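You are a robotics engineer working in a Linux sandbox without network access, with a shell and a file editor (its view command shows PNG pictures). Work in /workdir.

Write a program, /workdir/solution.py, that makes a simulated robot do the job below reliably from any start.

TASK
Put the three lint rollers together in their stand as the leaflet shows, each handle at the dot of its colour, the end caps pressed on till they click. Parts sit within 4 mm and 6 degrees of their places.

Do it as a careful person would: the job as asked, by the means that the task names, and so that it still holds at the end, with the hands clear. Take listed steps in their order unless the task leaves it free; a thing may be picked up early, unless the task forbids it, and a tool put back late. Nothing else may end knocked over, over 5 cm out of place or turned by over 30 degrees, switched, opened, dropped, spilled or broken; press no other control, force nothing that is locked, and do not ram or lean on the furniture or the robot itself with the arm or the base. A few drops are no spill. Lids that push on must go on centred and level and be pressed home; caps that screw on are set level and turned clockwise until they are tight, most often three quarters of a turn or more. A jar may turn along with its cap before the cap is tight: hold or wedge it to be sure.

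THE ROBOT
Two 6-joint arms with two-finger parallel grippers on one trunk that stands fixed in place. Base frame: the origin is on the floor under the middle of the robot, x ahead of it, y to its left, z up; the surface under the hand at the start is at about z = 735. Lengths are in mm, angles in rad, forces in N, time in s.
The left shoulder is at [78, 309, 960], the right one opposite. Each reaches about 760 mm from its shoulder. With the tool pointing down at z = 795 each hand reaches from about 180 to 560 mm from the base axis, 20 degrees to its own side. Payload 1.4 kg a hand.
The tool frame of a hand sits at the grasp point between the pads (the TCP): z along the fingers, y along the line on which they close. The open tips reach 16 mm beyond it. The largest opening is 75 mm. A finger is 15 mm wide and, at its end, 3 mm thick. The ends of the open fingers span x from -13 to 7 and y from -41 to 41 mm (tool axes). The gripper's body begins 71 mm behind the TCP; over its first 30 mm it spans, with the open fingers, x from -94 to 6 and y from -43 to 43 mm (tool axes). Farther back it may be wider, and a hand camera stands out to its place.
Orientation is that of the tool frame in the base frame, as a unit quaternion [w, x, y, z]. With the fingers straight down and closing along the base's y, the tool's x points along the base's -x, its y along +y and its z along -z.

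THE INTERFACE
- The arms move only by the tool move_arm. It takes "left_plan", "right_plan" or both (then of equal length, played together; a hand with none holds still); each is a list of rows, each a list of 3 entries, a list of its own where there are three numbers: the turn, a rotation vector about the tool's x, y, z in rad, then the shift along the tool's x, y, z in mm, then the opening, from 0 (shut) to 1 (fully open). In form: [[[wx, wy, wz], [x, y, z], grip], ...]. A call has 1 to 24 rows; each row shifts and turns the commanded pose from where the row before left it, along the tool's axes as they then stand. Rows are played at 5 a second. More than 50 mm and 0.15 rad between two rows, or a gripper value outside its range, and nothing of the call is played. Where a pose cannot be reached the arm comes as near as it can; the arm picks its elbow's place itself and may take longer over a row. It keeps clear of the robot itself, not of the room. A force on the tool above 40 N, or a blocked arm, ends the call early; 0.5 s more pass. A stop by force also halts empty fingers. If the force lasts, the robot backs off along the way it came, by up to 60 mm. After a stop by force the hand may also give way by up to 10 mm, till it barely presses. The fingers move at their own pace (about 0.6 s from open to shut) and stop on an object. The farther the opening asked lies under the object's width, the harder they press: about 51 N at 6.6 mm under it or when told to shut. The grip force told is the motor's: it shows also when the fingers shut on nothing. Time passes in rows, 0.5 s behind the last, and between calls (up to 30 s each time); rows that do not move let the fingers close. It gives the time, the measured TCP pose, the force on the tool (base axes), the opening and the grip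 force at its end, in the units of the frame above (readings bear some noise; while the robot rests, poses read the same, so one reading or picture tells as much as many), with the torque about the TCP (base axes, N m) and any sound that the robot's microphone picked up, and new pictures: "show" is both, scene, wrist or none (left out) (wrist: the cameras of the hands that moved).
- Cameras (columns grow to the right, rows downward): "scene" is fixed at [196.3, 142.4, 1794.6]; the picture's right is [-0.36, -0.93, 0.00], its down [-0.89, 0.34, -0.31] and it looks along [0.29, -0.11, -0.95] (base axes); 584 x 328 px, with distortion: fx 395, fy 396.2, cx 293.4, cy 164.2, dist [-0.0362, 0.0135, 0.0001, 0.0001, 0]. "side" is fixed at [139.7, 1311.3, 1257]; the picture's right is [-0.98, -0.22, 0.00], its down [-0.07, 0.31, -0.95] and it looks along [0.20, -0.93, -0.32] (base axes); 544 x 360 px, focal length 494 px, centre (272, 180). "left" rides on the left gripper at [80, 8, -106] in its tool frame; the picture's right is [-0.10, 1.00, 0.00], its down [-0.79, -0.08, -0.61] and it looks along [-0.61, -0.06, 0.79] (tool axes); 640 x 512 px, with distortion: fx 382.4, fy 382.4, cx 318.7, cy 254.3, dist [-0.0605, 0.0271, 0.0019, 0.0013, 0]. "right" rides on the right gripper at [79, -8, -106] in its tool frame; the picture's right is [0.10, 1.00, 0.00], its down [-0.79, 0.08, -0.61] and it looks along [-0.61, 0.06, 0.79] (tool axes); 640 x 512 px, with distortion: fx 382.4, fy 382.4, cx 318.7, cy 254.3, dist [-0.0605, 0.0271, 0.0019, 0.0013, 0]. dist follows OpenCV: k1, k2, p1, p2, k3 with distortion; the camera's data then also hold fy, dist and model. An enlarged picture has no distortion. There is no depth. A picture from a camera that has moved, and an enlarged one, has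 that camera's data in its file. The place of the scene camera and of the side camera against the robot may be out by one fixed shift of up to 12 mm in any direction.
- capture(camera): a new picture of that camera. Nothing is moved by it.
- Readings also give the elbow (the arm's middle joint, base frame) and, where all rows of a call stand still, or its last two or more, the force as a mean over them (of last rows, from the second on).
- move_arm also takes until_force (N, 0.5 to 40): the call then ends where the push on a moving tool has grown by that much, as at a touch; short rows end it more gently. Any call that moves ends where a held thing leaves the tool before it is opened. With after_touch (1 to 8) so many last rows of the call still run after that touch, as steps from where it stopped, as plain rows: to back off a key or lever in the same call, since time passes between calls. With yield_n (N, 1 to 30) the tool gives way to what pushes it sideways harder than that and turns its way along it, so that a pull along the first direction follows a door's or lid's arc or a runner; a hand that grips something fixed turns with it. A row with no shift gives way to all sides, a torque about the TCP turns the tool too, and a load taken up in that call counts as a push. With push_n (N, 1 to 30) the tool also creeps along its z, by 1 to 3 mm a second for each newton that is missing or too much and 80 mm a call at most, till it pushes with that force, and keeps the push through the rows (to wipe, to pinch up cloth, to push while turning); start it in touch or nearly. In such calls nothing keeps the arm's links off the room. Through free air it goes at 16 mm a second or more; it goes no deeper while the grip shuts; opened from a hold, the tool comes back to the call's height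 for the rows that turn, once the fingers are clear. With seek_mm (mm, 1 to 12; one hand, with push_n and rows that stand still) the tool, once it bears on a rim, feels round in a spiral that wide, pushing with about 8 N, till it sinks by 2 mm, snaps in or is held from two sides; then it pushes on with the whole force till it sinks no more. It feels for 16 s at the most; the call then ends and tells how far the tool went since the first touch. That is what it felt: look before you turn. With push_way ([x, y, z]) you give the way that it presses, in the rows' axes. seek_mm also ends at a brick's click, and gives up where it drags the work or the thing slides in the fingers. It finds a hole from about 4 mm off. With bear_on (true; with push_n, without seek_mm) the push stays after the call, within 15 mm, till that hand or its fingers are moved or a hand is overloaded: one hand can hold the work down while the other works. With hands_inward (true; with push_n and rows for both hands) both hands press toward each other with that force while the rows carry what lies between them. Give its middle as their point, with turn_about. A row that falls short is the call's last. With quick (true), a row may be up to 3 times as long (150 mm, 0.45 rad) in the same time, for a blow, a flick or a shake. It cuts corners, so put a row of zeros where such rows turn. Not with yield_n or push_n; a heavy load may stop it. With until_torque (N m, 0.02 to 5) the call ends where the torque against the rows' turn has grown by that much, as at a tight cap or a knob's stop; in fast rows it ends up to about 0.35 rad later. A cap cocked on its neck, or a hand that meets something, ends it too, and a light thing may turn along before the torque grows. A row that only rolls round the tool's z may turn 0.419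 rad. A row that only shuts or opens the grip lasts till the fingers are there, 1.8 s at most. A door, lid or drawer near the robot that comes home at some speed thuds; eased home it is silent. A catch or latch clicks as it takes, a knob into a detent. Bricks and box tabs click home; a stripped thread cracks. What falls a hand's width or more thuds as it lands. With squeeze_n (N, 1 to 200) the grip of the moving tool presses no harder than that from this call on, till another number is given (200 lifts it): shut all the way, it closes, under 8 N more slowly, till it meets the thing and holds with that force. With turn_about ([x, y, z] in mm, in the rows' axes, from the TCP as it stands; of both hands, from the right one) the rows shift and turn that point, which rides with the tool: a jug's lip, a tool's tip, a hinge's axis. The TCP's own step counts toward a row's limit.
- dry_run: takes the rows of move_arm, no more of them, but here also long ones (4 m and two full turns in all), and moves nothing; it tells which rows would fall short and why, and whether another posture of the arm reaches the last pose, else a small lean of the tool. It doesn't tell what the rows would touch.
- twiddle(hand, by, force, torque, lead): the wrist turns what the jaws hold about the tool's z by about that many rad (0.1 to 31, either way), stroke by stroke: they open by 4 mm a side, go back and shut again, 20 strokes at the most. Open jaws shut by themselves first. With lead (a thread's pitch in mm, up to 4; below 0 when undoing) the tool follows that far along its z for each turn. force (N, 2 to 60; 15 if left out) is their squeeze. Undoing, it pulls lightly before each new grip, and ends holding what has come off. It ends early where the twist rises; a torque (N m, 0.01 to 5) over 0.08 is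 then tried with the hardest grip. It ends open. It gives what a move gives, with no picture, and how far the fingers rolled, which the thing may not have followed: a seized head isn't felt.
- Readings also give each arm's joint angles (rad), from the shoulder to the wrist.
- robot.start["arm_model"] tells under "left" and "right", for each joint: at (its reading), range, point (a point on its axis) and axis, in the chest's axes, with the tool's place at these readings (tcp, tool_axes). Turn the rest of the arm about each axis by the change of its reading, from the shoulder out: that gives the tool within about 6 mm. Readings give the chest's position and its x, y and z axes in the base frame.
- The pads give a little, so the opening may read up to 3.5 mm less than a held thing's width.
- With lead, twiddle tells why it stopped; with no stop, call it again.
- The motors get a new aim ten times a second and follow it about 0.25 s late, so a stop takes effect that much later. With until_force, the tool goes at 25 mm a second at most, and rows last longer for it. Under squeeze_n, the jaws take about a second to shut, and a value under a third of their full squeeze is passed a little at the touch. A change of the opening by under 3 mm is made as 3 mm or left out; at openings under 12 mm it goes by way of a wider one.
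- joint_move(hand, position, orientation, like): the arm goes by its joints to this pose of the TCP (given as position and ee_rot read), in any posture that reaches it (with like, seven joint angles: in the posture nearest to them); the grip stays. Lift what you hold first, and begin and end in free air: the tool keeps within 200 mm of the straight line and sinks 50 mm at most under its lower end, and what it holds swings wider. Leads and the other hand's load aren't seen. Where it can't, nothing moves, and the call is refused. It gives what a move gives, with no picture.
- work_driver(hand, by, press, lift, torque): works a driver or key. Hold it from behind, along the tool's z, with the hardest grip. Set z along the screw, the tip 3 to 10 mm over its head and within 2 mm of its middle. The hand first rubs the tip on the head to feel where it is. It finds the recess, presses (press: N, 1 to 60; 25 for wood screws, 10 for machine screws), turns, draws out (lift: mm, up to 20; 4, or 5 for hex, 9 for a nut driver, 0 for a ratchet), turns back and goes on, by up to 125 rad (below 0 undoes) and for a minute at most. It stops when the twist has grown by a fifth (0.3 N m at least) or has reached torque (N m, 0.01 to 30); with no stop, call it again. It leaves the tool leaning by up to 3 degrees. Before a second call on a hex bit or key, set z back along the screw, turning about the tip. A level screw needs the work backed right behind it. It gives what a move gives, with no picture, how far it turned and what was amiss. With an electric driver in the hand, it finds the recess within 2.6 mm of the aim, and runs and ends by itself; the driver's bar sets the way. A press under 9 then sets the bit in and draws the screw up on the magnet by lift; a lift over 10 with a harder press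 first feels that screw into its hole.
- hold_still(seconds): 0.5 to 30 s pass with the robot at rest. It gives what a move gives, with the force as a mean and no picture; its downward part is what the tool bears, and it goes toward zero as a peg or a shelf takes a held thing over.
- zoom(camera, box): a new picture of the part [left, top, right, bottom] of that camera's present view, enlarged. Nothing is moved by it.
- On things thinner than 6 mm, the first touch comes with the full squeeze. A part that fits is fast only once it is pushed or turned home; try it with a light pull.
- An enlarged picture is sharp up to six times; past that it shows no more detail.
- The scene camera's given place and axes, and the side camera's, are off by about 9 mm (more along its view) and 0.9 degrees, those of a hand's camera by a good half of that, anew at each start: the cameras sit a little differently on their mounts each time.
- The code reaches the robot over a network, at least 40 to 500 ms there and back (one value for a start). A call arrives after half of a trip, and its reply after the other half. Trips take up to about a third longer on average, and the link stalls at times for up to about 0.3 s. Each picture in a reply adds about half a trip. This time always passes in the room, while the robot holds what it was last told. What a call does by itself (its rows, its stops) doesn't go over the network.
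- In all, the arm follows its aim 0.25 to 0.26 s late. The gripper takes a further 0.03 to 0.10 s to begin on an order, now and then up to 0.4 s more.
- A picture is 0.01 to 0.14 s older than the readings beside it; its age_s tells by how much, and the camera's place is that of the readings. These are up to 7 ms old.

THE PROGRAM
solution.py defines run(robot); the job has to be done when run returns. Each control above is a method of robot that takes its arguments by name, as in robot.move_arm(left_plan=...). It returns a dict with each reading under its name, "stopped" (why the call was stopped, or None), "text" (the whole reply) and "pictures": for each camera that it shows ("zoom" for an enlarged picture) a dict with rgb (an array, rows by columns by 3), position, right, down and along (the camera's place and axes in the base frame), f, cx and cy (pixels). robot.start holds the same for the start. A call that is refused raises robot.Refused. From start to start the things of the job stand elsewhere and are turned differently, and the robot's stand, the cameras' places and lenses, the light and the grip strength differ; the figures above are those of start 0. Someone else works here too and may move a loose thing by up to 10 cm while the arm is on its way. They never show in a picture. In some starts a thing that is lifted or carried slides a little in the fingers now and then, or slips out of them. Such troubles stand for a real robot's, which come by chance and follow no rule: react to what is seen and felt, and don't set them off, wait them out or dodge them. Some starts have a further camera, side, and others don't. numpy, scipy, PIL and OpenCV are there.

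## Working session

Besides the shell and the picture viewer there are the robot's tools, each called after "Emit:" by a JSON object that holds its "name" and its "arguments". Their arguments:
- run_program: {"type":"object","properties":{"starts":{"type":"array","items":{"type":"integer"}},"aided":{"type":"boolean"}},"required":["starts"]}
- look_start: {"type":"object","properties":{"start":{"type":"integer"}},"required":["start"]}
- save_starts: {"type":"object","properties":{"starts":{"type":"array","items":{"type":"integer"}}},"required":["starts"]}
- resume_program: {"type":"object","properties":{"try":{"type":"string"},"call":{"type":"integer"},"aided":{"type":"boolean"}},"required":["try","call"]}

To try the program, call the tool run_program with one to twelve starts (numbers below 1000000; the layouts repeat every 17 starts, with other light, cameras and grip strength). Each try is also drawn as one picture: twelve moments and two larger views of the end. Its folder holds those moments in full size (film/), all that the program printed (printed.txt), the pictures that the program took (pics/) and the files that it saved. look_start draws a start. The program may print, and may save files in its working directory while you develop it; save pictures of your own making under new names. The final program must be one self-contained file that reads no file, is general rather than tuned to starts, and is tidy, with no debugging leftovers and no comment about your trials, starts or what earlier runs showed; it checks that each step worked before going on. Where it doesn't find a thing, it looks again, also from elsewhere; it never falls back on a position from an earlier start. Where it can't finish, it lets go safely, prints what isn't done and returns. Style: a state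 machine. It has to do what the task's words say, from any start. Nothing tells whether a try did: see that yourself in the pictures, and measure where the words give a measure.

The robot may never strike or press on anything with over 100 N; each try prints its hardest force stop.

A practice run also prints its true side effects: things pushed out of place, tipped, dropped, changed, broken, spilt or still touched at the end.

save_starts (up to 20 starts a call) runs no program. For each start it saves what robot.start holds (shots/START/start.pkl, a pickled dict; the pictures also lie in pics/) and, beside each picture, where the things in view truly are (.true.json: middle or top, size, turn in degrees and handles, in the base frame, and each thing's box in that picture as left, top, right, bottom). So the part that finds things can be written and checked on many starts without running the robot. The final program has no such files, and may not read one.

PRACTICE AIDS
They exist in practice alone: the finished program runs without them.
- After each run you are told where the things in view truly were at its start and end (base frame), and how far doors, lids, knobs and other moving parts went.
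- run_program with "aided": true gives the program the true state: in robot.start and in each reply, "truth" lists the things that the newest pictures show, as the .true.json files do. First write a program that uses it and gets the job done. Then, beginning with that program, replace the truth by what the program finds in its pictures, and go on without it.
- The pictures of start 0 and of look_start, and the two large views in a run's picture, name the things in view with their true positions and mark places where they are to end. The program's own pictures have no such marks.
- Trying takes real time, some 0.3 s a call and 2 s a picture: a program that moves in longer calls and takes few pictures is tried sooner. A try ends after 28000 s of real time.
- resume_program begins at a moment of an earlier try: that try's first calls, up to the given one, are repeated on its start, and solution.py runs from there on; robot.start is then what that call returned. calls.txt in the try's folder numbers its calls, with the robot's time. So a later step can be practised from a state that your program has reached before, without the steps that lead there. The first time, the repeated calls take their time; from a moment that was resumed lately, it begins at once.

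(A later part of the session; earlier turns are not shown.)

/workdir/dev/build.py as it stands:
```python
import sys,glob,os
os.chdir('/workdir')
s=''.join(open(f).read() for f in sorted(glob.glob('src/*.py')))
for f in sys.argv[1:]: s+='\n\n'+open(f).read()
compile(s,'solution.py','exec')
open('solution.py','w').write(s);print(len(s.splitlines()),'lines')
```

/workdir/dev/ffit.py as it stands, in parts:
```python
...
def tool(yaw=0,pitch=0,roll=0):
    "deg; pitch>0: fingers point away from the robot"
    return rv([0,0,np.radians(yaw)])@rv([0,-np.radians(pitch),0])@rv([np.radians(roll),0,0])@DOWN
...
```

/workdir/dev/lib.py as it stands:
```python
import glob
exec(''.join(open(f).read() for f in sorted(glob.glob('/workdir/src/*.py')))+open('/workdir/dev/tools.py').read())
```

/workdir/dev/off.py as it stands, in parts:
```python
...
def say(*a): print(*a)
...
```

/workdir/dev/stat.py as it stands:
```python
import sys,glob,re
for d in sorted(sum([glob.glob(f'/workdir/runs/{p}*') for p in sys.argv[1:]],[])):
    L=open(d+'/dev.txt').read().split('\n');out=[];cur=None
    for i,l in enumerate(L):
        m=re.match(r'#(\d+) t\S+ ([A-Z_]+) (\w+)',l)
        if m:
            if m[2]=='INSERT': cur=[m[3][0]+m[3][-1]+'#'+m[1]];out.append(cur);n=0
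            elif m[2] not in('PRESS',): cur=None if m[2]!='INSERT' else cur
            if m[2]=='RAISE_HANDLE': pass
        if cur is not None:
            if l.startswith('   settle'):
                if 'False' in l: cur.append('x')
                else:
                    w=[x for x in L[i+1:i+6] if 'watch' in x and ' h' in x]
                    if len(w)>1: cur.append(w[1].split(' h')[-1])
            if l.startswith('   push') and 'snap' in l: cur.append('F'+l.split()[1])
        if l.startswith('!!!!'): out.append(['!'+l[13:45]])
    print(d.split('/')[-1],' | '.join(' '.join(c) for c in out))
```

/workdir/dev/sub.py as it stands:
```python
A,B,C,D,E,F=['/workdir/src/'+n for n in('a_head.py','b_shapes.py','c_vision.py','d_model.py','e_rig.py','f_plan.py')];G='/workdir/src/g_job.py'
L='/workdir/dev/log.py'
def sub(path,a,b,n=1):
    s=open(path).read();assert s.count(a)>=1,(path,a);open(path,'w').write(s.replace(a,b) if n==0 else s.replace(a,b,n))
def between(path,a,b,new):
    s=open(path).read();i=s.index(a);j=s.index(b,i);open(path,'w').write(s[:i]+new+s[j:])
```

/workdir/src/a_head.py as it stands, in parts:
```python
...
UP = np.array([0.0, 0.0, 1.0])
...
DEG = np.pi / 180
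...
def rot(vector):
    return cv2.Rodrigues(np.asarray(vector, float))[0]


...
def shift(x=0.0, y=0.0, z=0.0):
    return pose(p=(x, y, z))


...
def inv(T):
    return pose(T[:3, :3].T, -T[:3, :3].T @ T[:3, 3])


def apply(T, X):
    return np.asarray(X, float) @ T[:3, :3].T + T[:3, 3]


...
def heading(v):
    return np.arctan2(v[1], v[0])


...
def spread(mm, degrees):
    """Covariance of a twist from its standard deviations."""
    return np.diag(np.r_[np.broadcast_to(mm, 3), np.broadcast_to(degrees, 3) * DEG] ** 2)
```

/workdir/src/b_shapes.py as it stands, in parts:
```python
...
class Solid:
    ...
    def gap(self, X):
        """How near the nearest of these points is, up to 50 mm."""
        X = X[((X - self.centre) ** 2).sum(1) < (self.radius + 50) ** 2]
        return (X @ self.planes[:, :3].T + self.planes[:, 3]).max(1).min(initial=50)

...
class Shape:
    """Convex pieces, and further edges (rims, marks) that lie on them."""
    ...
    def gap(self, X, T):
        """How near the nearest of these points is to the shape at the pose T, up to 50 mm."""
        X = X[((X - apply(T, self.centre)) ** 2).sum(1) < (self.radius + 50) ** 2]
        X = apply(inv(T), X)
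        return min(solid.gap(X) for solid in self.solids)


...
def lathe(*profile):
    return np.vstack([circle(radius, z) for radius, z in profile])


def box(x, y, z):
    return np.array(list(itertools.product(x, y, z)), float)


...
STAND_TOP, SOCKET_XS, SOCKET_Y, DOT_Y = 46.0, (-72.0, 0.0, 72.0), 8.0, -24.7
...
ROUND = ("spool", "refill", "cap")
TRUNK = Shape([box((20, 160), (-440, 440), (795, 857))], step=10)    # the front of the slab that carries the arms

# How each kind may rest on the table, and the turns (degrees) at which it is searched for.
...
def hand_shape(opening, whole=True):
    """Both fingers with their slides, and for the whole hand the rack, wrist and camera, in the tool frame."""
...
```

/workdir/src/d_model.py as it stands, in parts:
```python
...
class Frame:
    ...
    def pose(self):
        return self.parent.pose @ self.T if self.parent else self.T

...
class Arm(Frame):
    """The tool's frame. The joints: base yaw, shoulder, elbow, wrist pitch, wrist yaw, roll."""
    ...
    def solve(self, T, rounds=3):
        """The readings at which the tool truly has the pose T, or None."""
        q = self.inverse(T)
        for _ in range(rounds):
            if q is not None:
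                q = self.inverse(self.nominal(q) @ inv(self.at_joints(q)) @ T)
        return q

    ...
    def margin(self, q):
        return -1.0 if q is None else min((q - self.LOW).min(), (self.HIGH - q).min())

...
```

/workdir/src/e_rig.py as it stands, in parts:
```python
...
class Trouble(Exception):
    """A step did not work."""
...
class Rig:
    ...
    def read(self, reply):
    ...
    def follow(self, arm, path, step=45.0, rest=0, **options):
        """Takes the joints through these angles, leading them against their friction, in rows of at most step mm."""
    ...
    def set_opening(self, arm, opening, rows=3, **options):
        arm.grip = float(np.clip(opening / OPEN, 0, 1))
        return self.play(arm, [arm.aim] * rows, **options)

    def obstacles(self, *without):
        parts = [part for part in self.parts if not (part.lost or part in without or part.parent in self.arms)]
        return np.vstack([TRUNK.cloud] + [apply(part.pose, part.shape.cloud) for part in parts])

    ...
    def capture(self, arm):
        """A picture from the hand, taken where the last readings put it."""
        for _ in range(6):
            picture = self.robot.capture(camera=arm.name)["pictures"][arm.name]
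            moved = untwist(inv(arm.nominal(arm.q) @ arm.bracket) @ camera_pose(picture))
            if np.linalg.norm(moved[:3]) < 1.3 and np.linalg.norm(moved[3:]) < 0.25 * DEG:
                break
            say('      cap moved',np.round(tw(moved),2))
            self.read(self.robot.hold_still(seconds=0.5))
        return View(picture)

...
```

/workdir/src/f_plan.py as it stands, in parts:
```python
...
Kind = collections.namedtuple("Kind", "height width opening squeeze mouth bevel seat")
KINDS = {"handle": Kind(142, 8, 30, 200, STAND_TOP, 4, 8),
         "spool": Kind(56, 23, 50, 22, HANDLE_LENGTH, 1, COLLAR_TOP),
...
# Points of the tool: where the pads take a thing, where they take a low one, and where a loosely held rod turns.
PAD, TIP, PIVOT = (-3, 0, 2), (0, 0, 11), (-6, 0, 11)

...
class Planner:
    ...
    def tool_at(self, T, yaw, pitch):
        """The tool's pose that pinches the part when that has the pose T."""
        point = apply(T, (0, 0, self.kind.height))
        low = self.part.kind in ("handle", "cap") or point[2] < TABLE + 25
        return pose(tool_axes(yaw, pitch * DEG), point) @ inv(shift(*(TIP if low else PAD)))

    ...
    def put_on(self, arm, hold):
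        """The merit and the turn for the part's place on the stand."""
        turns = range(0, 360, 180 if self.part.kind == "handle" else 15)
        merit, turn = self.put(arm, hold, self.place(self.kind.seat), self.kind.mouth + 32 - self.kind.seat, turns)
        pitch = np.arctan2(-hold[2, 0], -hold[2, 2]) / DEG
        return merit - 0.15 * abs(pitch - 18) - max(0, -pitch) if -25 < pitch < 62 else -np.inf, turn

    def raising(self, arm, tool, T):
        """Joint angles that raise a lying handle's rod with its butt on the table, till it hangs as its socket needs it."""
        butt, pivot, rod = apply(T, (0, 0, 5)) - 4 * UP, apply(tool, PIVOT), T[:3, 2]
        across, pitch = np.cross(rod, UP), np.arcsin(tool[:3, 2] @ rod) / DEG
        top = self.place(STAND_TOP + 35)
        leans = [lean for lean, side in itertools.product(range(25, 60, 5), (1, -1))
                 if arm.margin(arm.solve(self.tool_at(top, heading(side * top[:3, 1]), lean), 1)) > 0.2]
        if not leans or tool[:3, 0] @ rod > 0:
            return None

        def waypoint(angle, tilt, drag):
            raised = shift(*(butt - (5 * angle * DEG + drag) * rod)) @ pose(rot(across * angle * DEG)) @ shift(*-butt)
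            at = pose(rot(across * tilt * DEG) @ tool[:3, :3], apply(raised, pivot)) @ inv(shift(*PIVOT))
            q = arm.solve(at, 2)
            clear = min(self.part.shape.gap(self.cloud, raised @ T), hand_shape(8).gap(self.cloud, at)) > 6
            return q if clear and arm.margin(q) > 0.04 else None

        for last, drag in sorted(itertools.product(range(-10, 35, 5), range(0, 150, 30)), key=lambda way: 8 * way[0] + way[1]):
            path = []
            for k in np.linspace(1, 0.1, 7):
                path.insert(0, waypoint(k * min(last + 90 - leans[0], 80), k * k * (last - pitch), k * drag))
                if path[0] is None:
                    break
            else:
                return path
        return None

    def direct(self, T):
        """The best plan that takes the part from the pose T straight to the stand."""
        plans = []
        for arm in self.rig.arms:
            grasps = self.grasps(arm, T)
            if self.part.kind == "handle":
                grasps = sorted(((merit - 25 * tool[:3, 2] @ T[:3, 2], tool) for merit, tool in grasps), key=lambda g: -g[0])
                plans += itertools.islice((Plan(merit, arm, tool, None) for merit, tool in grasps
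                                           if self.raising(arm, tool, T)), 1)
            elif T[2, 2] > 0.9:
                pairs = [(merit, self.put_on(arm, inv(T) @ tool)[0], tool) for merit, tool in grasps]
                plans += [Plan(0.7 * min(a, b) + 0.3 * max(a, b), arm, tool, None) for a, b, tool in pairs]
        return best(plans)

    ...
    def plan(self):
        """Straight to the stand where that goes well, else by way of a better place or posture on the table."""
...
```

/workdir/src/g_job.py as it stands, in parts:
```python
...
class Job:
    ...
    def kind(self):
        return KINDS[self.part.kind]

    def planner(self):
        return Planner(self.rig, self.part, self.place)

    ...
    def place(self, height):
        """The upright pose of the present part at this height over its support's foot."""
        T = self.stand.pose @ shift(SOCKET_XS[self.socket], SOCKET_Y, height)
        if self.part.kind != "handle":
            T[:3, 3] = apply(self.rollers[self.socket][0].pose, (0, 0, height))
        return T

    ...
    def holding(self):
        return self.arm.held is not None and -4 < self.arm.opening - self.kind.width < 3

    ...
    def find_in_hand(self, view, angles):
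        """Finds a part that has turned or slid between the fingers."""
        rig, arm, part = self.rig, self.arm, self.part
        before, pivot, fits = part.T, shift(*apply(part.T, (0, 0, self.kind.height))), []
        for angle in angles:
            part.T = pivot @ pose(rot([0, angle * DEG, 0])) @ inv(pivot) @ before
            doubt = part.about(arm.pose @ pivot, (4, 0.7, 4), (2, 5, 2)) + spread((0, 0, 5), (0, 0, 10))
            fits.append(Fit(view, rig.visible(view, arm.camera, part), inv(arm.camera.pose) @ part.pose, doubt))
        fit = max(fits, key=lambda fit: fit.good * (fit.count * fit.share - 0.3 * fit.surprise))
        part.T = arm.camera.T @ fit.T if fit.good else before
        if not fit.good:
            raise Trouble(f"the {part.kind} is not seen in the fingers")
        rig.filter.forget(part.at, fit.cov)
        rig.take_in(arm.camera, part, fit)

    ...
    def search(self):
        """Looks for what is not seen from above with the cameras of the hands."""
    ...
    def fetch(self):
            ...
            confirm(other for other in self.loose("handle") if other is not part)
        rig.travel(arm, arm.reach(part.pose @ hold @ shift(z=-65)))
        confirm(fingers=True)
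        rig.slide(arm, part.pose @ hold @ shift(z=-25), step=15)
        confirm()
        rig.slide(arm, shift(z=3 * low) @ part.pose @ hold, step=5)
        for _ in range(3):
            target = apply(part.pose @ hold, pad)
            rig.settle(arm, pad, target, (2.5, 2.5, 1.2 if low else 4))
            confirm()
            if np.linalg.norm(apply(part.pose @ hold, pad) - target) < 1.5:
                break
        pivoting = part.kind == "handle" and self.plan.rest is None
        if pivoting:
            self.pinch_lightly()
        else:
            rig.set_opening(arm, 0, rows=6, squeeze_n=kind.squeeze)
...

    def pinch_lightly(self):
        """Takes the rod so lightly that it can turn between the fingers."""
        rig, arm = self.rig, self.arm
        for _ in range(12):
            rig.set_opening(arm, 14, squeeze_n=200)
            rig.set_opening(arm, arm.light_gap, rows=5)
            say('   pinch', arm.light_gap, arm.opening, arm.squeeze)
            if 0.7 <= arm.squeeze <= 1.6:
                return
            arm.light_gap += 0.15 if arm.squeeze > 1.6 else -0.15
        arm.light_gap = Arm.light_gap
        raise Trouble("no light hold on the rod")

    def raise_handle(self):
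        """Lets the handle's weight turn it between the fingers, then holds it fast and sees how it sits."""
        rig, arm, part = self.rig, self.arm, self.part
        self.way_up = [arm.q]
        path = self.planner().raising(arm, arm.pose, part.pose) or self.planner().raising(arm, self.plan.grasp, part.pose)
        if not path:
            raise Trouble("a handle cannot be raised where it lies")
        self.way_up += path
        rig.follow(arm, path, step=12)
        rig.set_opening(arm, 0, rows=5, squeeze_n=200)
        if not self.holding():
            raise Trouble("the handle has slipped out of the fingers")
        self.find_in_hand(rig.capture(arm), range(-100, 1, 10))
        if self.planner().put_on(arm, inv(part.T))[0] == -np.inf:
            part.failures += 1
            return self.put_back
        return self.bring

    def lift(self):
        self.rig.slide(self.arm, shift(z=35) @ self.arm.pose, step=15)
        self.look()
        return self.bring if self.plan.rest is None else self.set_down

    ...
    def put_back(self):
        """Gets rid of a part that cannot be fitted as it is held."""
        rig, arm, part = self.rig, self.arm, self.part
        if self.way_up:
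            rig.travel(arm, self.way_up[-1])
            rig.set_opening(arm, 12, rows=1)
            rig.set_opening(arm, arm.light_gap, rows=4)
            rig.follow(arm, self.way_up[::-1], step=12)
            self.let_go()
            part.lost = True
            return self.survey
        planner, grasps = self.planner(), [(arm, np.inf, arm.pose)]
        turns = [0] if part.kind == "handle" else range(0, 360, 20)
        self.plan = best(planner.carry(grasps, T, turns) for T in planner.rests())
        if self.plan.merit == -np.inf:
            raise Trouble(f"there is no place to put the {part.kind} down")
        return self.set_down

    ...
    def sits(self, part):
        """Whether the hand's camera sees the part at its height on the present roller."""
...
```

```bash
cd /workdir; mkdir -p tmp/bak3; cp src/* tmp/bak3/; cat > tmp/e.py <<'EOF'
exec(open('/workdir/dev/sub.py').read())
sub(B,'''TRUNK = Shape([box((20, 160), (-440, 440), (795, 857))], step=10)    # the front of the slab that carries the arms
''','''# The front of the slab that carries the arms, and their bases.
TRUNK = Shape([box((20, 160), (-440, 440), (795, 857))] + [lathe((52, 857), (52, 990)) + (60, y, 0) for y in (-300, 300)], step=10)
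''')
sub(F,'Kind(142, 8, 30, 200,','Kind(166, 8, 26, 200,')
sub(F,'PAD, TIP, PIVOT = (-3, 0, 2), (0, 0, 11), (-6, 0, 11)','PAD, TIP, PIVOT = (-3, 0, 2), (0, 0, 11), (6, 0, 11)\nDEEPER = 22    # how far a raised rod is pushed in between the fingers')
between(F,'    def raising(','    def direct(','''    def raising(self, arm, tool, T):
        """Joint angles that swing a lying handle up about its butt, which stays on the table.

        First the rod turns between the fingers, till it leans against them as the socket needs it.
        Then the hand turns along with it and slides down on it.
        """
        butt, pivot, rod = apply(T, (0, 0, 5)) - 4 * UP, apply(tool, PIVOT), T[:3, 2]
        across, pitch = np.cross(rod, UP), np.arcsin(tool[:3, 2] @ rod) / DEG
        top = self.place(STAND_TOP + 35 - DEEPER)
        leans = [lean for lean, side in itertools.product(range(30, 60, 5), (1, -1))
                 if arm.margin(arm.solve(self.tool_at(top, heading(side * top[:3, 1]), lean), 1)) > 0.2]
        if not leans or tool[:3, 0] @ rod > 0:
            return None

        def waypoint(angle, tilt, drag, deeper):
            raised = shift(*(butt - (5 * angle * DEG + drag) * rod)) @ pose(rot(across * angle * DEG)) @ shift(*-butt)
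            at = pose(rot(across * tilt * DEG) @ tool[:3, :3], apply(raised, pivot - deeper * rod)) @ inv(shift(*PIVOT))
            q = arm.solve(at, 2)
            clear = min(self.part.shape.gap(self.cloud, raised @ T), hand_shape(8).gap(self.cloud, at)) > 6
            return q if clear and arm.margin(q) > 0.04 else None

        for last, drag in sorted(itertools.product(range(-10, 30, 5), range(0, 150, 30)), key=lambda way: 8 * way[0] + way[1]):
            angle = min(last + 90 - leans[0], 66)
            stages = [(k * angle, k * k * (last - pitch), k * drag, 0) for k in np.linspace(0.1, 1, 7)]
            stages += [(angle + k * (78 - angle), last - pitch + k * (78 - angle), drag, k * DEEPER) for k in (0.3, 0.65, 1)]
            path = list(itertools.takewhile(lambda q: q is not None, (waypoint(*stage) for stage in stages[::-1])))
            if len(path) == len(stages):
                return path[::-1]
        return None

''')
sub(G,'''        before, pivot, fits = part.T, shift(*apply(part.T, (0, 0, self.kind.height))), []
''','''        before, fits = part.T, []
        pivot = shift(*apply(before, apply(inv(before), PIVOT) * UP))
''')
sub(G,'spread((0, 0, 5), (0, 0, 10))','spread((0, 0, 8), (0, 0, 10))')
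sub(G,'(2.5, 2.5, 1.2 if low else 4))','(1.5, 1.5, 1.2) if low else (2.5, 2.5, 4))')
between(G,'    def pinch_lightly(','    def lift(','''    def pinch_lightly(self):
        """Takes the rod's end so lightly that it can turn between the fingers."""
        rig, arm = self.rig, self.arm
        for tries in range(16):
            rig.set_opening(arm, 14, squeeze_n=200)
            rig.set_opening(arm, arm.light_gap, rows=5)
            forces = [arm.squeeze] + [rig.rest(arm).squeeze for _ in range(3)]
            say('   pinch', arm.light_gap, arm.opening, forces)
            if min(forces) > 0.5 and np.mean(forces) > 1.0 and np.mean(forces) < 2.2 + 0.07 * tries:
                return
            arm.light_gap += 0.15 if np.mean(forces) > 2 else -0.15
        arm.light_gap = Arm.light_gap
        raise Trouble("no light hold on the rod")

    def raise_handle(self):
        """Lets the handle's weight turn it between the fingers, then holds it fast and sees how it sits."""
        rig, arm, part = self.rig, self.arm, self.part
        self.way_up = [arm.q]
        path = self.planner().raising(arm, arm.pose, part.pose) or self.planner().raising(arm, self.plan.grasp, part.pose)
        if not path:
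            raise Trouble("a handle cannot be raised where it lies")
        self.way_up += path
        rig.follow(arm, path, step=12, rest=1)
        rig.set_opening(arm, 0, rows=5, squeeze_n=200)
        if not self.holding():
            raise Trouble("the handle has slipped out of the fingers")
        part.T = part.T @ shift(z=DEEPER)
        self.find_in_hand(rig.capture(arm), range(-100, 1, 10))
        if self.planner().put_on(arm, inv(part.T))[0] == -np.inf:
            part.failures += 1
            return self.put_back
        return self.bring

''')
sub(G,'''            rig.set_opening(arm, 12, rows=1)
            rig.set_opening(arm, arm.light_gap, rows=4)
            rig.follow(arm, self.way_up[::-1], step=12)
''','''            rig.follow(arm, self.way_up[::-1], step=12, squeeze_n=12)
''')
sub(E,'''    def obstacles(''','''    def rest(self, arm):
        self.read(self.robot.hold_still(seconds=0.5))
        return arm

    def obstacles(''')
sub(E,"            self.read(self.robot.hold_still(seconds=0.5))\n        return View","            self.rest(arm)\n        return View")
EOF
python3 tmp/e.py; cat dev/plans.py; cat dev/off.py; ls shots
```

```text
# offline: plan every part of every layout from the true poses, in order
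exec(open('/workdir/dev/off.py').read())
def true_job(s):
    class R: Refused=KeyError
    r=R();r.start=pickle.load(open(f'/workdir/shots/{s}/start.pkl','rb'));job=Job(r);rig=job.rig;seen={}
    for f in glob.glob(f'/workdir/shots/{s}/pics/*.true.json'):
        for t in json.load(open(f))['things']: seen[(t['name'],tuple(t['centre']))]=t
    other=[]
    for t in seen.values():
        k,T=true_pose(t)
        if 'lint roller leaflet' in t['name']: k,T='leaflet',pose(rot((t['yaw']+90)*DEG*UP),[*t['centre'][:2],735])
        if k is None:
            if 'leaflet' not in t['name']: other.append(box(*[np.linspace(c-e/2,c+e/2,4) for c,e in zip(t['centre'],np.minimum(t['size'],60))]))
            continue
        p=[p for p in rig.parts if p.kind==k and p.lost][0];p.T=T;p.lost=False
        if k!='leaflet': rig.sightings.append((k,T if k=='handle' else pose(p=p.middle)))
    rig.clutter=np.vstack(other+[np.zeros((0,3))]);return job
if __name__=='__main__':
  for s in map(int,sys.argv[1:]):
    job=true_job(s);rig=job.rig;out=[];t=time.time()
    for step,kind in enumerate(STEPS):
        parts=sorted([p for p in job.loose(kind) if not p.lost],key=lambda p:np.linalg.norm(p.middle-job.stand.middle))
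        for k,part in enumerate(parts):
            if len(job.rollers[k])!=step: continue
            job.part,job.socket=part,k;p=job.planner().plan();d=lambda p:'NONE' if p.arm is None else f'{p.arm.name[0]}{p.merit:.0f}/p{np.degrees(np.arctan2(-p.grasp[2,0],-p.grasp[2,2])):.0f}'
            txt=d(p)
            if p.merit<20 or p.rest is not None: txt+=str(part.middle[:2].astype(int))
            if p.rest is not None: part.T=p.rest;txt+='>'+d(job.planner().plan())
            out.append(txt);part.T=job.place(KINDS[kind].seat);job.rollers[k].append(part)
    print(s,f'{time.time()-t:.0f}s',' '.join(out),flush=True)
exec(open('/workdir/dev/lib.py').read())
def say(*a): print(*a)
def watch(*a): pass
class Un(pickle.Unpickler):
    def persistent_load(s,i): return None if i=='spy' else SHAPES[i[1:]] if i[0]=='S' else globals()[i[1:]]
    def find_class(s,m,n): return globals()[n] if n in('Plan','Job','Rig','Filter','Frame','Arm','Part','View') else super().find_class(m,n)
def job_of(pattern): return Un(open(sorted(glob.glob('/workdir/runs/'+pattern))[-1],'rb')).load()
0
1
10
11
12
13
14
15
16
2
3
4
5
6
7
8
9
```

```bash
cd /workdir; nproc; free -g | head -2; for g in "0 1 2 3 4" "5 6 7 8" "9 10 11 12" "13 14 15 16"; do python3 dev/plans.py $g & done 2>&1 | sort -n | cut -c1-220; wait
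```

```text
2
               total        used        free      shared  buff/cache   available
Mem:               3           0           3           0           0           3
0 16s l43/p15 l39/p22 l39/p22 l43/p38 l44/p30 l45/p30 r43/p46 r35/p55 l43/p38 l39/p30 l39/p30 l36/p46
1 24s l48/p-0 l40/p15 l46/p-0 l44/p22 l45/p22 l44/p22 l45/p15 l43/p22 l43/p38 l40/p15 l39/p15 l40/p15
2 13s l31/p22 l42/p15 l39/p15 l45/p30 l37/p46 l43/p46 l43/p46 l42/p38 r42/p55 l37/p38 l39/p30 l38/p38
3 18s l43/p8 l42/p15 l38/p22 l34/p15 l45/p30 l44/p30 l44/p30 l43/p22 r41/p55 l37/p38 l40/p22 l40/p22
4 17s l43/p8 l39/p22 l38/p22 l44/p22 l45/p22 l45/p22 l45/p22 l44/p22 l45/p22 l40/p15 l40/p22 l40/p22
5 28s l35/p-0 l49/p-10 l48/p-10 l43/p22 l46/p22 l38/p8 l44/p22 l43/p22 l44/p22 l37/p22 l37/p15 l38/p15
6 22s l44/p-0 l44/p8 l41/p15 l44/p22 l44/p22 l45/p22 l46/p22 l42/p22 l42/p22 l40/p22 l39/p22 l40/p22
7 14s l29/p15 l42/p15 l35/p30 l45/p30 l45/p30 l43/p38 l45/p30 l42/p30 r31/p55 l39/p22 l39/p30 l38/p30
8 17s l45/p8 l45/p8 l42/p15 l45/p22 l44/p30 l45/p30 l45/p22 l42/p30 r44/p38 l40/p22 l38/p38 l39/p30
9 27s l51/p-10 l48/p-0 l45/p-0 l45/p22 l44/p22 l45/p22 l45/p22 l44/p30 r44/p38 l39/p22 l40/p22 l39/p22
10 19s l43/p8 l43/p8 l38/p22 l45/p22 l43/p30 l43/p30 l44/p30 l43/p22 l43/p30 l40/p22 l39/p22 l39/p22
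11 34s l50/p-10 l51/p-10 l47/p-0 l43/p22 r37/p46 l45/p22 l40/p8 l44/p22 r45/p30 l38/p22 r38/p38 r43/p-28[ 199 -252]>l39/p22
12 18s l47/p-10 l48/p-0 l47/p-0 l44/p22 l35/p8 l44/p22 l45/p22 l43/p22 l43/p38 l39/p22 l40/p22 r44/p-28[ 204 -103]>l39/p22
13 35s l42/p-10 l49/p-10 l47/p-0 l43/p22 l46/p22 l44/p22 l46/p22 l44/p22 r43/p46 l37/p15 l40/p15 r43/p-28[197 -13]>l38/p22
14 34s l46/p-10 l49/p-0 l50/p-10 l45/p22 r37/p38 r33/p55 l45/p22 l44/p22 r44/p30 l40/p15 r38/p-28[186 -10]>l39/p22 l39/p30
15 16s l43/p15 l45/p8 l44/p8 l44/p30 l45/p22 l46/p22 l43/p38 l43/p30 l44/p38 l40/p22 l40/p22 l40/p22
16 20s l49/p-0 l42/p15 l47/p-0 r45/p30 l45/p22 l30/p-0 r40/p46 r42/p38 l44/p30 r40/p22 l40/p-20[212  41]>l40/p15 l40/p15
```

```bash
cd /workdir; python3 dev/build.py dev/log.py
```

```text
1845 lines
```

Emit:
{"name": "run_program", "arguments": {"starts": [11,5,9,12,0,16], "aided": true}}

```text
start 11: the program ran to its end; ended at 1057 s after 697 calls; force stops 1, the hardest at 40 N; side effects: none; picture: runs/034_start11/film.png
truly, at the start (base frame, mm): roller stand middle [394.0, 169.0, 758.0], turned -86.0 degrees; red roller handle middle [333.0, 407.0, 744.0], turned -94.0 degrees; roller spool middle [218.0, 223.0, 774.0], turned -178.0 degrees; sticky refill middle [226.0, 146.0, 772.0], turned -144.0 degrees; yellow roller handle middle [360.0, 469.0, 744.0], turned -93.0 degrees; roller spool middle [260.0, -133.0, 774.0], turned 177.0 degrees; sticky refill middle [470.0, -145.0, 772.0], turned 63.0 degrees; blue roller handle middle [360.0, 346.0, 744.0], turned -89.0 degrees; roller spool middle [306.0, 193.0, 774.0], turned 14.0 degrees; sticky refill middle [338.0, -23.0, 772.0], turned 139.0 degrees; roller end cap middle [294.0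, 121.0, 741.0], turned 30.0 degrees; roller end cap middle [303.0, 44.0, 741.0], turned -178.0 degrees; roller end cap middle [199.0, -252.0, 741.0], turned -8.0 degrees; conditioner bottle middle [430.0, -240.0, 774.0], turned -96.0 degrees; pot lid middle [350.0, -250.0, 740.0], turned -90.0 degrees; pot lid middle [275.0, -250.0, 740.0], turned -90.0 degrees
truly, at the end (base frame, mm): roller stand middle [394.0, 169.0, 758.0], turned -86.0 degrees; red roller handle middle [397.0, 241.0, 828.0], turned -86.0 degrees; roller spool middle [401.0, 169.0, 864.0], turned 132.0 degrees; sticky refill middle [406.0, 98.0, 865.0], turned -170.0 degrees; yellow roller handle middle [401.0, 169.0, 828.0], turned -86.0 degrees; roller spool middle [406.0, 98.0, 864.0], turned -128.0 degrees; sticky refill middle [400.0, 169.0, 865.0], turned 49.0 degrees; blue roller handle middle [406.0, 98.0, 828.0], turned -86.0 degrees; roller spool middle [397.0, 241.0, 864.0], turned 82.0 degrees; sticky refill middle [396.0, 242.0, 865.0], turned -170.0 degrees; roller end cap middle [397.0, 241.0, 911.0], turned 95.0 degrees; roller end cap middle [401.0, 169.0, 911.0], turned 171.0 degrees; roller end cap middle [406.0, 98.0, 911.0], turned 8.0 degrees; toothbrush handle middle [260.0, -610.0, 770.0], turned -90.0 degrees; lip balm middle [255.0, -680.0, 766.0], turned -90.0 degrees; night cream pot middle [255.0, -463.0, 750.0], turned -90.0 degrees
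truly, parts that move: light switch rocker turns from -7 (shut) to 7 (open) degrees: 7 at the start, 7 to 7 on the way, 7 at the end
Trouble: it found no way there; nothing moved
Trouble: it found no way there; nothing moved
Trouble: a refill is not where it was
Trouble: the right arm was stopped on its way: out of reach
All three rollers are together in their stand.

start 5: the program ran to its end; ended at 823 s after 601 calls; force stops 0; side effects: none; picture: runs/034_start5/film.png
truly, at the start (base frame, mm): roller stand middle [399.0, 223.0, 758.0], turned -90.0 degrees; red roller handle middle [341.0, 451.0, 744.0], turned -90.0 degrees; roller spool middle [194.0, 484.0, 774.0], turned -105.0 degrees; sticky refill middle [290.0, 278.0, 772.0], turned -137.0 degrees; yellow roller handle middle [322.0, 521.0, 744.0], turned -95.0 degrees; roller spool middle [422.0, -1.0, 774.0], turned -83.0 degrees; sticky refill middle [332.0, 38.0, 772.0], turned 0.0 degrees; blue roller handle middle [319.0, 376.0, 744.0], turned -93.0 degrees; roller spool middle [238.0, 208.0, 774.0], turned -45.0 degrees; sticky refill middle [446.0, -72.0, 772.0], turned -31.0 degrees; roller end cap middle [307.0, 109.0, 741.0], turned -158.0 degrees; roller end cap middle [233.0, 38.0, 741.0], turned -67.0 degrees; roller end cap middle [237.0, -138.0, 741.0], turned -16.0 degrees; pot lid middle [275.0, -200.0, 740.0], turned -90.0 degrees; pot lid middle [350.0, -200.0, 740.0], turned -90.0 degrees; conditioner bottle middle [430.0, -190.0, 774.0], turned -96.0 degrees
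truly, at the end (base frame, mm): roller stand middle [399.0, 223.0, 758.0], turned -90.0 degrees; red roller handle middle [407.0, 294.0, 828.0], turned -89.0 degrees; roller spool middle [408.0, 151.0, 864.0], turned 180.0 degrees; sticky refill middle [406.0, 294.0, 865.0], turned -75.0 degrees; yellow roller handle middle [407.0, 223.0, 828.0], turned -89.0 degrees; roller spool middle [407.0, 224.0, 864.0], turned -48.0 degrees; sticky refill middle [407.0, 224.0, 865.0], turned -15.0 degrees; blue roller handle middle [408.0, 151.0, 828.0], turned -89.0 degrees; roller spool middle [407.0, 294.0, 864.0], turned 47.0 degrees; sticky refill middle [408.0, 152.0, 865.0], turned -44.0 degrees; roller end cap middle [407.0, 294.0, 911.0], turned -113.0 degrees; roller end cap middle [407.0, 223.0, 911.0], turned 9.0 degrees; roller end cap middle [408.0, 151.0, 911.0], turned 50.0 degrees; toothbrush handle middle [260.0, -560.0, 770.0], turned -90.0 degrees; lip balm middle [255.0, -630.0, 766.0], turned -90.0 degrees; night cream pot middle [255.0, -413.0, 750.0], turned -90.0 degrees
Trouble: the cap does not click
All three rollers are together in their stand.

start 9: the program ran to its end; ended at 757 s after 576 calls; force stops 0; side effects: none; picture: runs/034_start9/film.png
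truly, at the start (base frame, mm): roller stand middle [443.0, 200.0, 758.0], turned -114.0 degrees; red roller handle middle [364.0, 452.0, 744.0], turned -92.0 degrees; roller spool middle [276.0, 213.0, 774.0], turned 118.0 degrees; sticky refill middle [479.0, 20.0, 772.0], turned -123.0 degrees; yellow roller handle middle [386.0, 512.0, 744.0], turned -92.0 degrees; roller spool middle [243.0, 12.0, 774.0], turned -140.0 degrees; sticky refill middle [409.0, 13.0, 772.0], turned 55.0 degrees; blue roller handle middle [328.0, 395.0, 744.0], turned -88.0 degrees; roller spool middle [318.0, 104.0, 774.0], turned 79.0 degrees; sticky refill middle [416.0, -137.0, 772.0], turned -139.0 degrees; roller end cap middle [248.0, 91.0, 741.0], turned 21.0 degrees; roller end cap middle [261.0, -56.0, 741.0], turned 144.0 degrees; roller end cap middle [379.0, -68.0, 741.0], turned -9.0 degrees; pot lid middle [325.0, -200.0, 740.0], turned -90.0 degrees; pot lid middle [400.0, -200.0, 740.0], turned -90.0 degrees; bottle cap middle [325.0, -270.0, 747.0], turned -90.0 degrees
truly, at the end (base frame, mm): roller stand middle [443.0, 200.0, 758.0], turned -114.0 degrees; red roller handle middle [479.0, 264.0, 828.0], turned -114.0 degrees; roller spool middle [276.0, 213.0, 774.0], turned 118.0 degrees; sticky refill middle [479.0, 263.0, 865.0], turned -117.0 degrees; yellow roller handle middle [450.0, 197.0, 828.0], turned -114.0 degrees; roller spool middle [243.0, 12.0, 774.0], turned -140.0 degrees; sticky refill middle [409.0, 13.0, 772.0], turned 55.0 degrees; blue roller handle middle [313.0, 392.0, 744.0], turned -91.0 degrees; roller spool middle [479.0, 263.0, 864.0], turned 177.0 degrees; sticky refill middle [487.0, -139.0, 772.0], turned -138.0 degrees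; roller end cap middle [248.0, 91.0, 741.0], turned 21.0 degrees; roller end cap middle [261.0, -56.0, 741.0], turned 144.0 degrees; roller end cap middle [479.0, 264.0, 911.0], turned 59.0 degrees; toothbrush handle middle [310.0, -560.0, 770.0], turned -90.0 degrees; lip balm middle [305.0, -630.0, 766.0], turned -90.0 degrees; night cream pot middle [305.0, -413.0, 750.0], turned -90.0 degrees
Trouble: no free way for the left arm
Trouble: no free way for the left arm
Trouble: no free way for the left arm
Trouble: no free way for the left arm
Trouble: no free way for the left arm
Trouble: no free way for the left arm
Trouble: no free way for the left arm
Trouble: no free way for the left arm
Trouble: no free way for the left arm
Trouble: there is no way to take a spool
Trouble: there is no way to take a spool
Trouble: there is no way to take a spool
Trouble: there is no way to take a spool
Trouble: there is no way to take a spool
Trouble: there is no way to take a spool
Trouble: there is no way to take a spool
Trouble: there is no way to take a spool
Trouble: there is no way to take a spool
Trouble: there is no way to take a spool
Trouble: there is no way to take a spool
Trouble: there is no way to take a spool
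Trouble: there is no way to take a cap
Trouble: there is no way to take a cap
Trouble: a cap is not where it was
Not done: spool of roller 2, refill of roller 2, cap of roller 2, handle of roller 3, spool of roller 3, refill of roller 3, cap of roller 3

start 12: the program ran to its end; ended at 727 s after 495 calls; force stops 0; side effects: none; picture: runs/034_start12/film.png
truly, at the start (base frame, mm): roller stand middle [411.0, 230.0, 758.0], turned -101.0 degrees; red roller handle middle [355.0, 457.0, 744.0], turned -87.0 degrees; roller spool middle [220.0, 330.0, 774.0], turned -168.0 degrees; sticky refill middle [452.0, -31.0, 772.0], turned -165.0 degrees; yellow roller handle middle [360.0, 519.0, 744.0], turned -93.0 degrees; roller spool middle [218.0, 487.0, 774.0], turned -178.0 degrees; sticky refill middle [346.0, -94.0, 772.0], turned -21.0 degrees; blue roller handle middle [347.0, 391.0, 744.0], turned -92.0 degrees; roller spool middle [289.0, 278.0, 774.0], turned -43.0 degrees; sticky refill middle [346.0, -8.0, 772.0], turned -180.0 degrees; roller end cap middle [297.0, 78.0, 741.0], turned -154.0 degrees; roller end cap middle [204.0, -103.0, 741.0], turned -101.0 degrees; roller end cap middle [268.0, -36.0, 741.0], turned 170.0 degrees; conditioner bottle middle [430.0, -190.0, 774.0], turned -96.0 degrees; pot lid middle [350.0, -200.0, 740.0], turned -90.0 degrees; pot lid middle [275.0, -200.0, 740.0], turned -90.0 degrees
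truly, at the end (base frame, mm): roller stand middle [411.0, 230.0, 758.0], turned -101.0 degrees; red roller handle middle [433.0, 299.0, 828.0], turned -101.0 degrees; roller spool middle [419.0, 229.0, 864.0], turned -134.0 degrees; sticky refill middle [419.0, 229.0, 865.0], turned -132.0 degrees; yellow roller handle middle [419.0, 229.0, 828.0], turned -101.0 degrees; roller spool middle [405.0, 158.0, 864.0], turned 152.0 degrees; sticky refill middle [405.0, 159.0, 865.0], turned 28.0 degrees; blue roller handle middle [405.0, 158.0, 828.0], turned -102.0 degrees; roller spool middle [433.0, 299.0, 864.0], turned -3.0 degrees; sticky refill middle [433.0, 299.0, 865.0], turned -132.0 degrees; roller end cap middle [433.0, 299.0, 911.0], turned -106.0 degrees; roller end cap middle [405.0, 158.0, 911.0], turned -83.0 degrees; roller end cap middle [419.0, 229.0, 911.0], turned -126.0 degrees; toothbrush handle middle [260.0, -560.0, 770.0], turned -90.0 degrees; lip balm middle [255.0, -630.0, 766.0], turned -90.0 degrees; night cream pot middle [255.0, -413.0, 750.0], turned -90.0 degrees
All three rollers are together in their stand.

start 0: the program ran to its end; ended at 1109 s after 821 calls; force stops 0; side effects: none; picture: runs/034_start0/film.png
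truly, at the start (base frame, mm): roller stand middle [540.0, 132.0, 758.0], turned 100.0 degrees; red roller handle middle [515.0, 408.0, 744.0], turned -90.0 degrees; roller spool middle [437.0, 156.0, 774.0], turned 160.0 degrees; sticky refill middle [397.0, -49.0, 772.0], turned -113.0 degrees; yellow roller handle middle [511.0, 469.0, 744.0], turned -86.0 degrees; roller spool middle [403.0, 247.0, 774.0], turned 26.0 degrees; sticky refill middle [356.0, -175.0, 772.0], turned -139.0 degrees; blue roller handle middle [489.0, 329.0, 744.0], turned -80.0 degrees; roller spool middle [485.0, -71.0, 774.0], turned 125.0 degrees; sticky refill middle [651.0, -181.0, 772.0], turned 52.0 degrees; roller end cap middle [428.0, 74.0, 741.0], turned -88.0 degrees; roller end cap middle [356.0, 47.0, 741.0], turned 1.0 degrees; roller end cap middle [562.0, -148.0, 741.0], turned 170.0 degrees; pot lid middle [425.0, -250.0, 740.0], turned -90.0 degrees; bottle cap middle [425.0, -320.0, 747.0], turned -90.0 degrees; pot lid middle [500.0, -250.0, 740.0], turned -90.0 degrees
truly, at the end (base frame, mm): roller stand middle [540.0, 132.0, 758.0], turned 100.0 degrees; red roller handle middle [544.0, 60.0, 828.0], turned -80.0 degrees; roller spool middle [544.0, 60.0, 864.0], turned -174.0 degrees; sticky refill middle [545.0, 59.0, 865.0], turned -119.0 degrees; yellow roller handle middle [532.0, 131.0, 828.0], turned -82.0 degrees; roller spool middle [533.0, 130.0, 864.0], turned 24.0 degrees; sticky refill middle [521.0, 201.0, 865.0], turned -54.0 degrees; blue roller handle middle [520.0, 202.0, 828.0], turned -80.0 degrees; roller spool middle [520.0, 201.0, 864.0], turned 161.0 degrees; sticky refill middle [533.0, 130.0, 865.0], turned 91.0 degrees; roller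 end cap middle [544.0, 60.0, 911.0], turned -48.0 degrees; roller end cap middle [532.0, 131.0, 911.0], turned 71.0 degrees; roller end cap middle [520.0, 202.0, 911.0], turned -27.0 degrees; toothbrush handle middle [410.0, -610.0, 770.0], turned -90.0 degrees; lip balm middle [405.0, -680.0, 766.0], turned -90.0 degrees; night cream pot middle [405.0, -463.0, 750.0], turned -90.0 degrees
Trouble: the handle does not go on
Trouble: the handle does not go on
All three rollers are together in their stand.

start 16: the program ran to its end; ended at 1012 s after 677 calls; force stops 0; side effects: roller spool0 is still touched; picture: runs/034_start16/film.png
truly, at the start (base frame, mm): roller stand middle [351.0, 170.0, 758.0], turned 85.0 degrees; red roller handle middle [370.0, 405.0, 744.0], turned -86.0 degrees; roller spool middle [201.0, 351.0, 774.0], turned 69.0 degrees; sticky refill middle [259.0, 272.0, 772.0], turned 11.0 degrees; yellow roller handle middle [360.0, 469.0, 744.0], turned -93.0 degrees; roller spool middle [448.0, 83.0, 774.0], turned -94.0 degrees; sticky refill middle [404.0, -138.0, 772.0], turned 16.0 degrees; blue roller handle middle [349.0, 341.0, 744.0], turned -95.0 degrees; roller spool middle [401.0, -5.0, 774.0], turned 180.0 degrees; sticky refill middle [230.0, 152.0, 772.0], turned 84.0 degrees; roller end cap middle [293.0, -5.0, 741.0], turned 157.0 degrees; roller end cap middle [212.0, 41.0, 741.0], turned -164.0 degrees; roller end cap middle [286.0, -144.0, 741.0], turned -161.0 degrees; lint roller leaflet middle [591.0, 160.0, 868.0], turned -90.0 degrees; pot lid middle [275.0, -250.0, 740.0], turned -90.0 degrees; pot lid middle [350.0, -250.0, 740.0], turned -90.0 degrees
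truly, at the end (base frame, mm): roller stand middle [351.0, 170.0, 758.0], turned 85.0 degrees; red roller handle middle [336.0, 99.0, 828.0], turned -96.0 degrees; roller spool middle [169.0, 332.0, 777.0], turned 76.0 degrees; sticky refill middle [349.0, 243.0, 865.0], turned -12.0 degrees; yellow roller handle middle [202.0, 338.0, 744.0], turned -135.0 degrees; roller spool middle [336.0, 98.0, 864.0], turned -88.0 degrees; sticky refill middle [404.0, -138.0, 772.0], turned 16.0 degrees; blue roller handle middle [349.0, 242.0, 828.0], turned -95.0 degrees; roller spool middle [349.0, 243.0, 864.0], turned -168.0 degrees; sticky refill middle [336.0, 99.0, 865.0], turned 103.0 degrees; roller end cap middle [336.0, 99.0, 911.0], turned 152.0 degrees; roller end cap middle [349.0, 242.0, 911.0], turned -62.0 degrees; roller end cap middle [286.0, -144.0, 741.0], turned -161.0 degrees; toothbrush handle middle [260.0, -610.0, 770.0], turned -90.0 degrees; lip balm middle [255.0, -680.0, 766.0], turned -90.0 degrees; night cream pot middle [255.0, -463.0, 750.0], turned -90.0 degrees
truly, parts that move: light switch rocker turns from -7 (shut) to 7 (open) degrees: 7 at the start, 7 to 7 on the way, 7 at the end
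Trouble: the left arm was stopped on its way: out of reach
Trouble: the left arm was stopped on its way: out of reach
Trouble: the left arm was stopped on its way: stopped in row 4 (left hand): the held thing left the tool; the commanded pose is now the measured one
Trouble: there is no way to take a handle
Trouble: there is no way to take a handle
Trouble: there is no way to take a handle
Trouble: there is no way to take a handle
Trouble: there is no way to take a handle
Not done: handle of roller 2, spool of roller 2, refill of roller 2, cap of roller 2
```

```bash
cd /workdir; python3 dev/stat.py 034 | cut -c1-520; cat > dev/pinch.sh <<'EOF'
for d in /workdir/runs/$1*; do echo $d; grep -E "pinch|RAISE_HANDLE|slipped|BRING handle|PUT_BACK|light hold" $d/dev.txt | python3 -c "
import sys,re
n=0
for l in sys.stdin:
    if 'pinch' in l: n+=1;last=l.split('pinch')[1].strip()
    elif 'TROUBLE' in l: print('   ',l[:60].strip())
    elif 'in hand' in l:
        m=re.search(r'(\w+) \w+ [lr] .* (p\d+) .*in hand (.*?) tilt (\S+)',l)
        if m[1]=='RAISE_HANDLE': print(' ',n,last,m[2],m[3],end=' ');n=0
        else: print('->',m[1],m[2],m[3],m[4])
" | tr -s ' '; done
EOF
bash dev/pinch.sh 034
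```

```text
034_start0 h1#66 44.9 45.2 45.7 45.5 45.4 45.4 45.1 45.6 | !the handle does not go on | h1#161 43.5 44.3 44.7 44.4 x 43.6 43.5 43.2 | !the handle does not go on | h2#341 37.5 | h0#391 45.1 43.2 | h1#447 37.2 | s0#472 171.1 161.2 | s2#517 163.2 | s1#545 157.5 | r1#570 151.7 | r2#624 150.6 | r0#652 152.1 | c0#688 x 161.8 F26 | c2#734 162.0 F19 | c1#794 162.4 F26
034_start11 h1#60 35.3 | h2#249 37.2 | h0#312 43.8 | s2#339 158.1 | s1#368 160.2 | s0#393 157.7 | !a refill is not where it was | r2#440 148.3 | r0#466 148.9 | r1#508 x 146.0 | c1#554 162.3 F23 | c0#588 161.5 F19 | !the right arm was stopped on its | c2#669 162.5 F23
034_start12 h1#70 x 37.3 | h2#131 33.6 | h0#179 43.1 | s0#206 156.5 | s1#231 158.4 | s2#255 156.8 | r1#286 149.4 | r0#313 148.1 | r2#339 148.2 | c2#369 162.0 F15 | c0#397 161.7 F23 | c1#466 161.8 F23
034_start16 !the left arm was stopped on its  | !the left arm was stopped on its  | h2#189 34.4 | !the left arm was stopped on its  | h0#305 35.3 | !there is no way to take a handle | !there is no way to take a handle | !there is no way to take a handle | !there is no way to take a handle | !there is no way to take a handle | s0#440 x x 157.7 | s2#503 157.5 | r1#528 147.1 | r0#557 147.5 | c2#584 162.0 F19 | c1#648 161.8 F23
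034_start5 h2#104 33.9 | h1#150 34.1 | h0#223 33.7 | s1#251 156.2 | s2#275 156.0 | s0#300 159.0 | r2#328 148.4 | r0#355 148.2 | r1#382 149.3 | c2#412 161.0 F19 | c1#441 161.9 F15 | c0#470 168.3 169.1 168.7 162.4 | !the cap does not click | c0#533 169.3 168.9 169.3 169.4 162.8 F29
034_start9 !no free way for the left arm | !no free way for the left arm | !no free way for the left arm | !no free way for the left arm | !no free way for the left arm | !no free way for the left arm | !no free way for the left arm | !no free way for the left arm | h1#156 45.8 36.0 | h0#218 46.0 43.7 44.6 x 43.4 40.9 | !no free way for the left arm | s1#304 155.0 | !there is no way to take a spool | !there is no way to take a spool | !there is no way to take a spool | !there is no way to take a spool | !there is n
/workdir/runs/034_start0
 3 7.70 7.60 [2.1, 2.1, 2.2, 2.8] p15 [-0.6 0. 10.6] a105 -> BRING p18 [ 0.3 -0.1 9.2] a51 33.3
-> BRING p18 [2.1 0.3 6. ] a56 38.1
-> PUT_BACK p18 [0.3 0.1 8.9] a70 52.3
 7 7.70 7.60 [2.9, 1.8, 2.7, 2.6] p22 [-1.7 0. 12. ] a112 -> BRING p23 [ 0.9 -0. 9.8] a44 20.8
 2 7.85 7.60 [1.8, 2.7, 2.1, 2.4] p22 [-1.3 0. 11.5] a112 -> BRING p18 [-0.9 -0.1 9.7] a39 20.5
 2 7.70 7.80 [1.3, 1.0, 1.2, 1.7] p15 [ 1.4 -0. 13.2] a105 -> BRING p19 [ 1.5 -0.1 9.9] a50 31.0
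/workdir/runs/034_start11
 2 7.55 7.80 [1.7, 1.0, 1.0, 1.3] p29 [-1.7 -0. 11.2] a120 -> BRING p18 [-2.3 0.1 10.5] a53 34.6
 1 7.55 7.80 [1.8, 1.7, 2.4, 2.4] p21 [-1.4 0. 11. ] a111 -> BRING p18 [-1.8 -0. 9.9] a54 35.6
-> BRING p12 [-2.1 -0.1 10.3] a54 41.8
-> PUT_BACK p12 [-2.3 -0.1 10.6] a54 41.9
 5 8.15 7.80 [2.5, 2.1, 2.3, 3.0] p29 [ 0.2 -0. 10.6] a119 -> BRING p18 [0.3 0. 7.2] a52 33.7
 5 7.55 7.80 [2.3, 2.5, 2.0, 2.6] p22 [-0.1 -0. 10.6] a112 -> BRING p18 [ 1. -0.1 7.2] a50 32.0
-> PUT_BACK p16 [-2.7 0. 11.4] a-29 44.8
/workdir/runs/034_start12
 4 7.85 7.90 [1.4, 1.6, 1.4, 1.2] p7 [-2.6 0. 9.5] a97 -> BRING p19 [-1.4 0.1 7.6] a52 33.4
 1 7.85 7.70 [1.9, 1.6, 1.3, 1.9] p14 [-1.5 0. 11.3] a105 -> BRING p18 [1.1 0. 6.2] a51 33.5
 2 7.70 7.70 [0.8, 1.5, 1.6, 1.6] p0 [-1.2 0. 9.1] a90 -> BRING p18 [ 0.3 -0.2 6.9] a52 33.6
/workdir/runs/034_start16
 8 7.85 7.70 [1.8, 1.7, 2.2, 2.2] p14 [-2.8 0. 9.7] a105 -> BRING p18 [-0.6 0.1 7.4] a53 34.8
-> BRING p15 [-0.6 0.1 7.4] a53 38.5
-> PUT_BACK p14 [-0.6 0.1 7.4] a53 38.8
 4 8.00 7.70 [2.4, 2.2, 1.9, 2.0] p22 [-0.6 0. 10.6] a112 -> BRING p18 [-0.2 0. 9. ] a51 32.4
 2 8.15 7.70 [2.1, 2.0, 1.7, 2.1] p1 [-1.1 0. 10.5] a90 -> BRING p18 [-0.6 0.1 2.6] a47 28.6
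 6 8.00 7.70 [1.7, 2.2, 2.2, 1.8] p7 [-1.9 0. 9.1] a98 -> BRING p20 [1.3 0.1 3.5] a48 27.8
/workdir/runs/034_start5
 9 8.00 7.60 [2.8, 2.8, 2.2, 3.0] p8 [-0.8 0. 10.5] a82 -> BRING p18 [ 1.9 -0. 7.4] a52 34.6
 2 8.15 7.80 [2.2, 2.4, 1.7, 2.7] p7 [-1.6 0. 10.5] a97 -> BRING p18 [-0.3 -0.1 8.4] a52 34.9
 8 8.00 7.80 [2.2, 2.5, 2.2, 2.2] p10 [-0.7 -0. 12.4] a79 -> BRING p18 [-0.6 -0.2 10.4] a55 36.5
/workdir/runs/034_start9
-> PUT_BACK p12 [ 0.6 -0.3 11.4] a99 87.5
 1 7.70 7.80 [1.1, 2.2, 1.7, 1.5] p1 [-0.6 -0. 10. ] a90 -> BRING p18 [ 0.4 -0.2 8.2] a54 36.0
 3 7.70 7.80 [1.8, 2.1, 1.5, 2.0] p0 [-1.7 0. 10.1] a90 -> BRING p18 [-0.8 -0.2 7.1] a53 35.2
```

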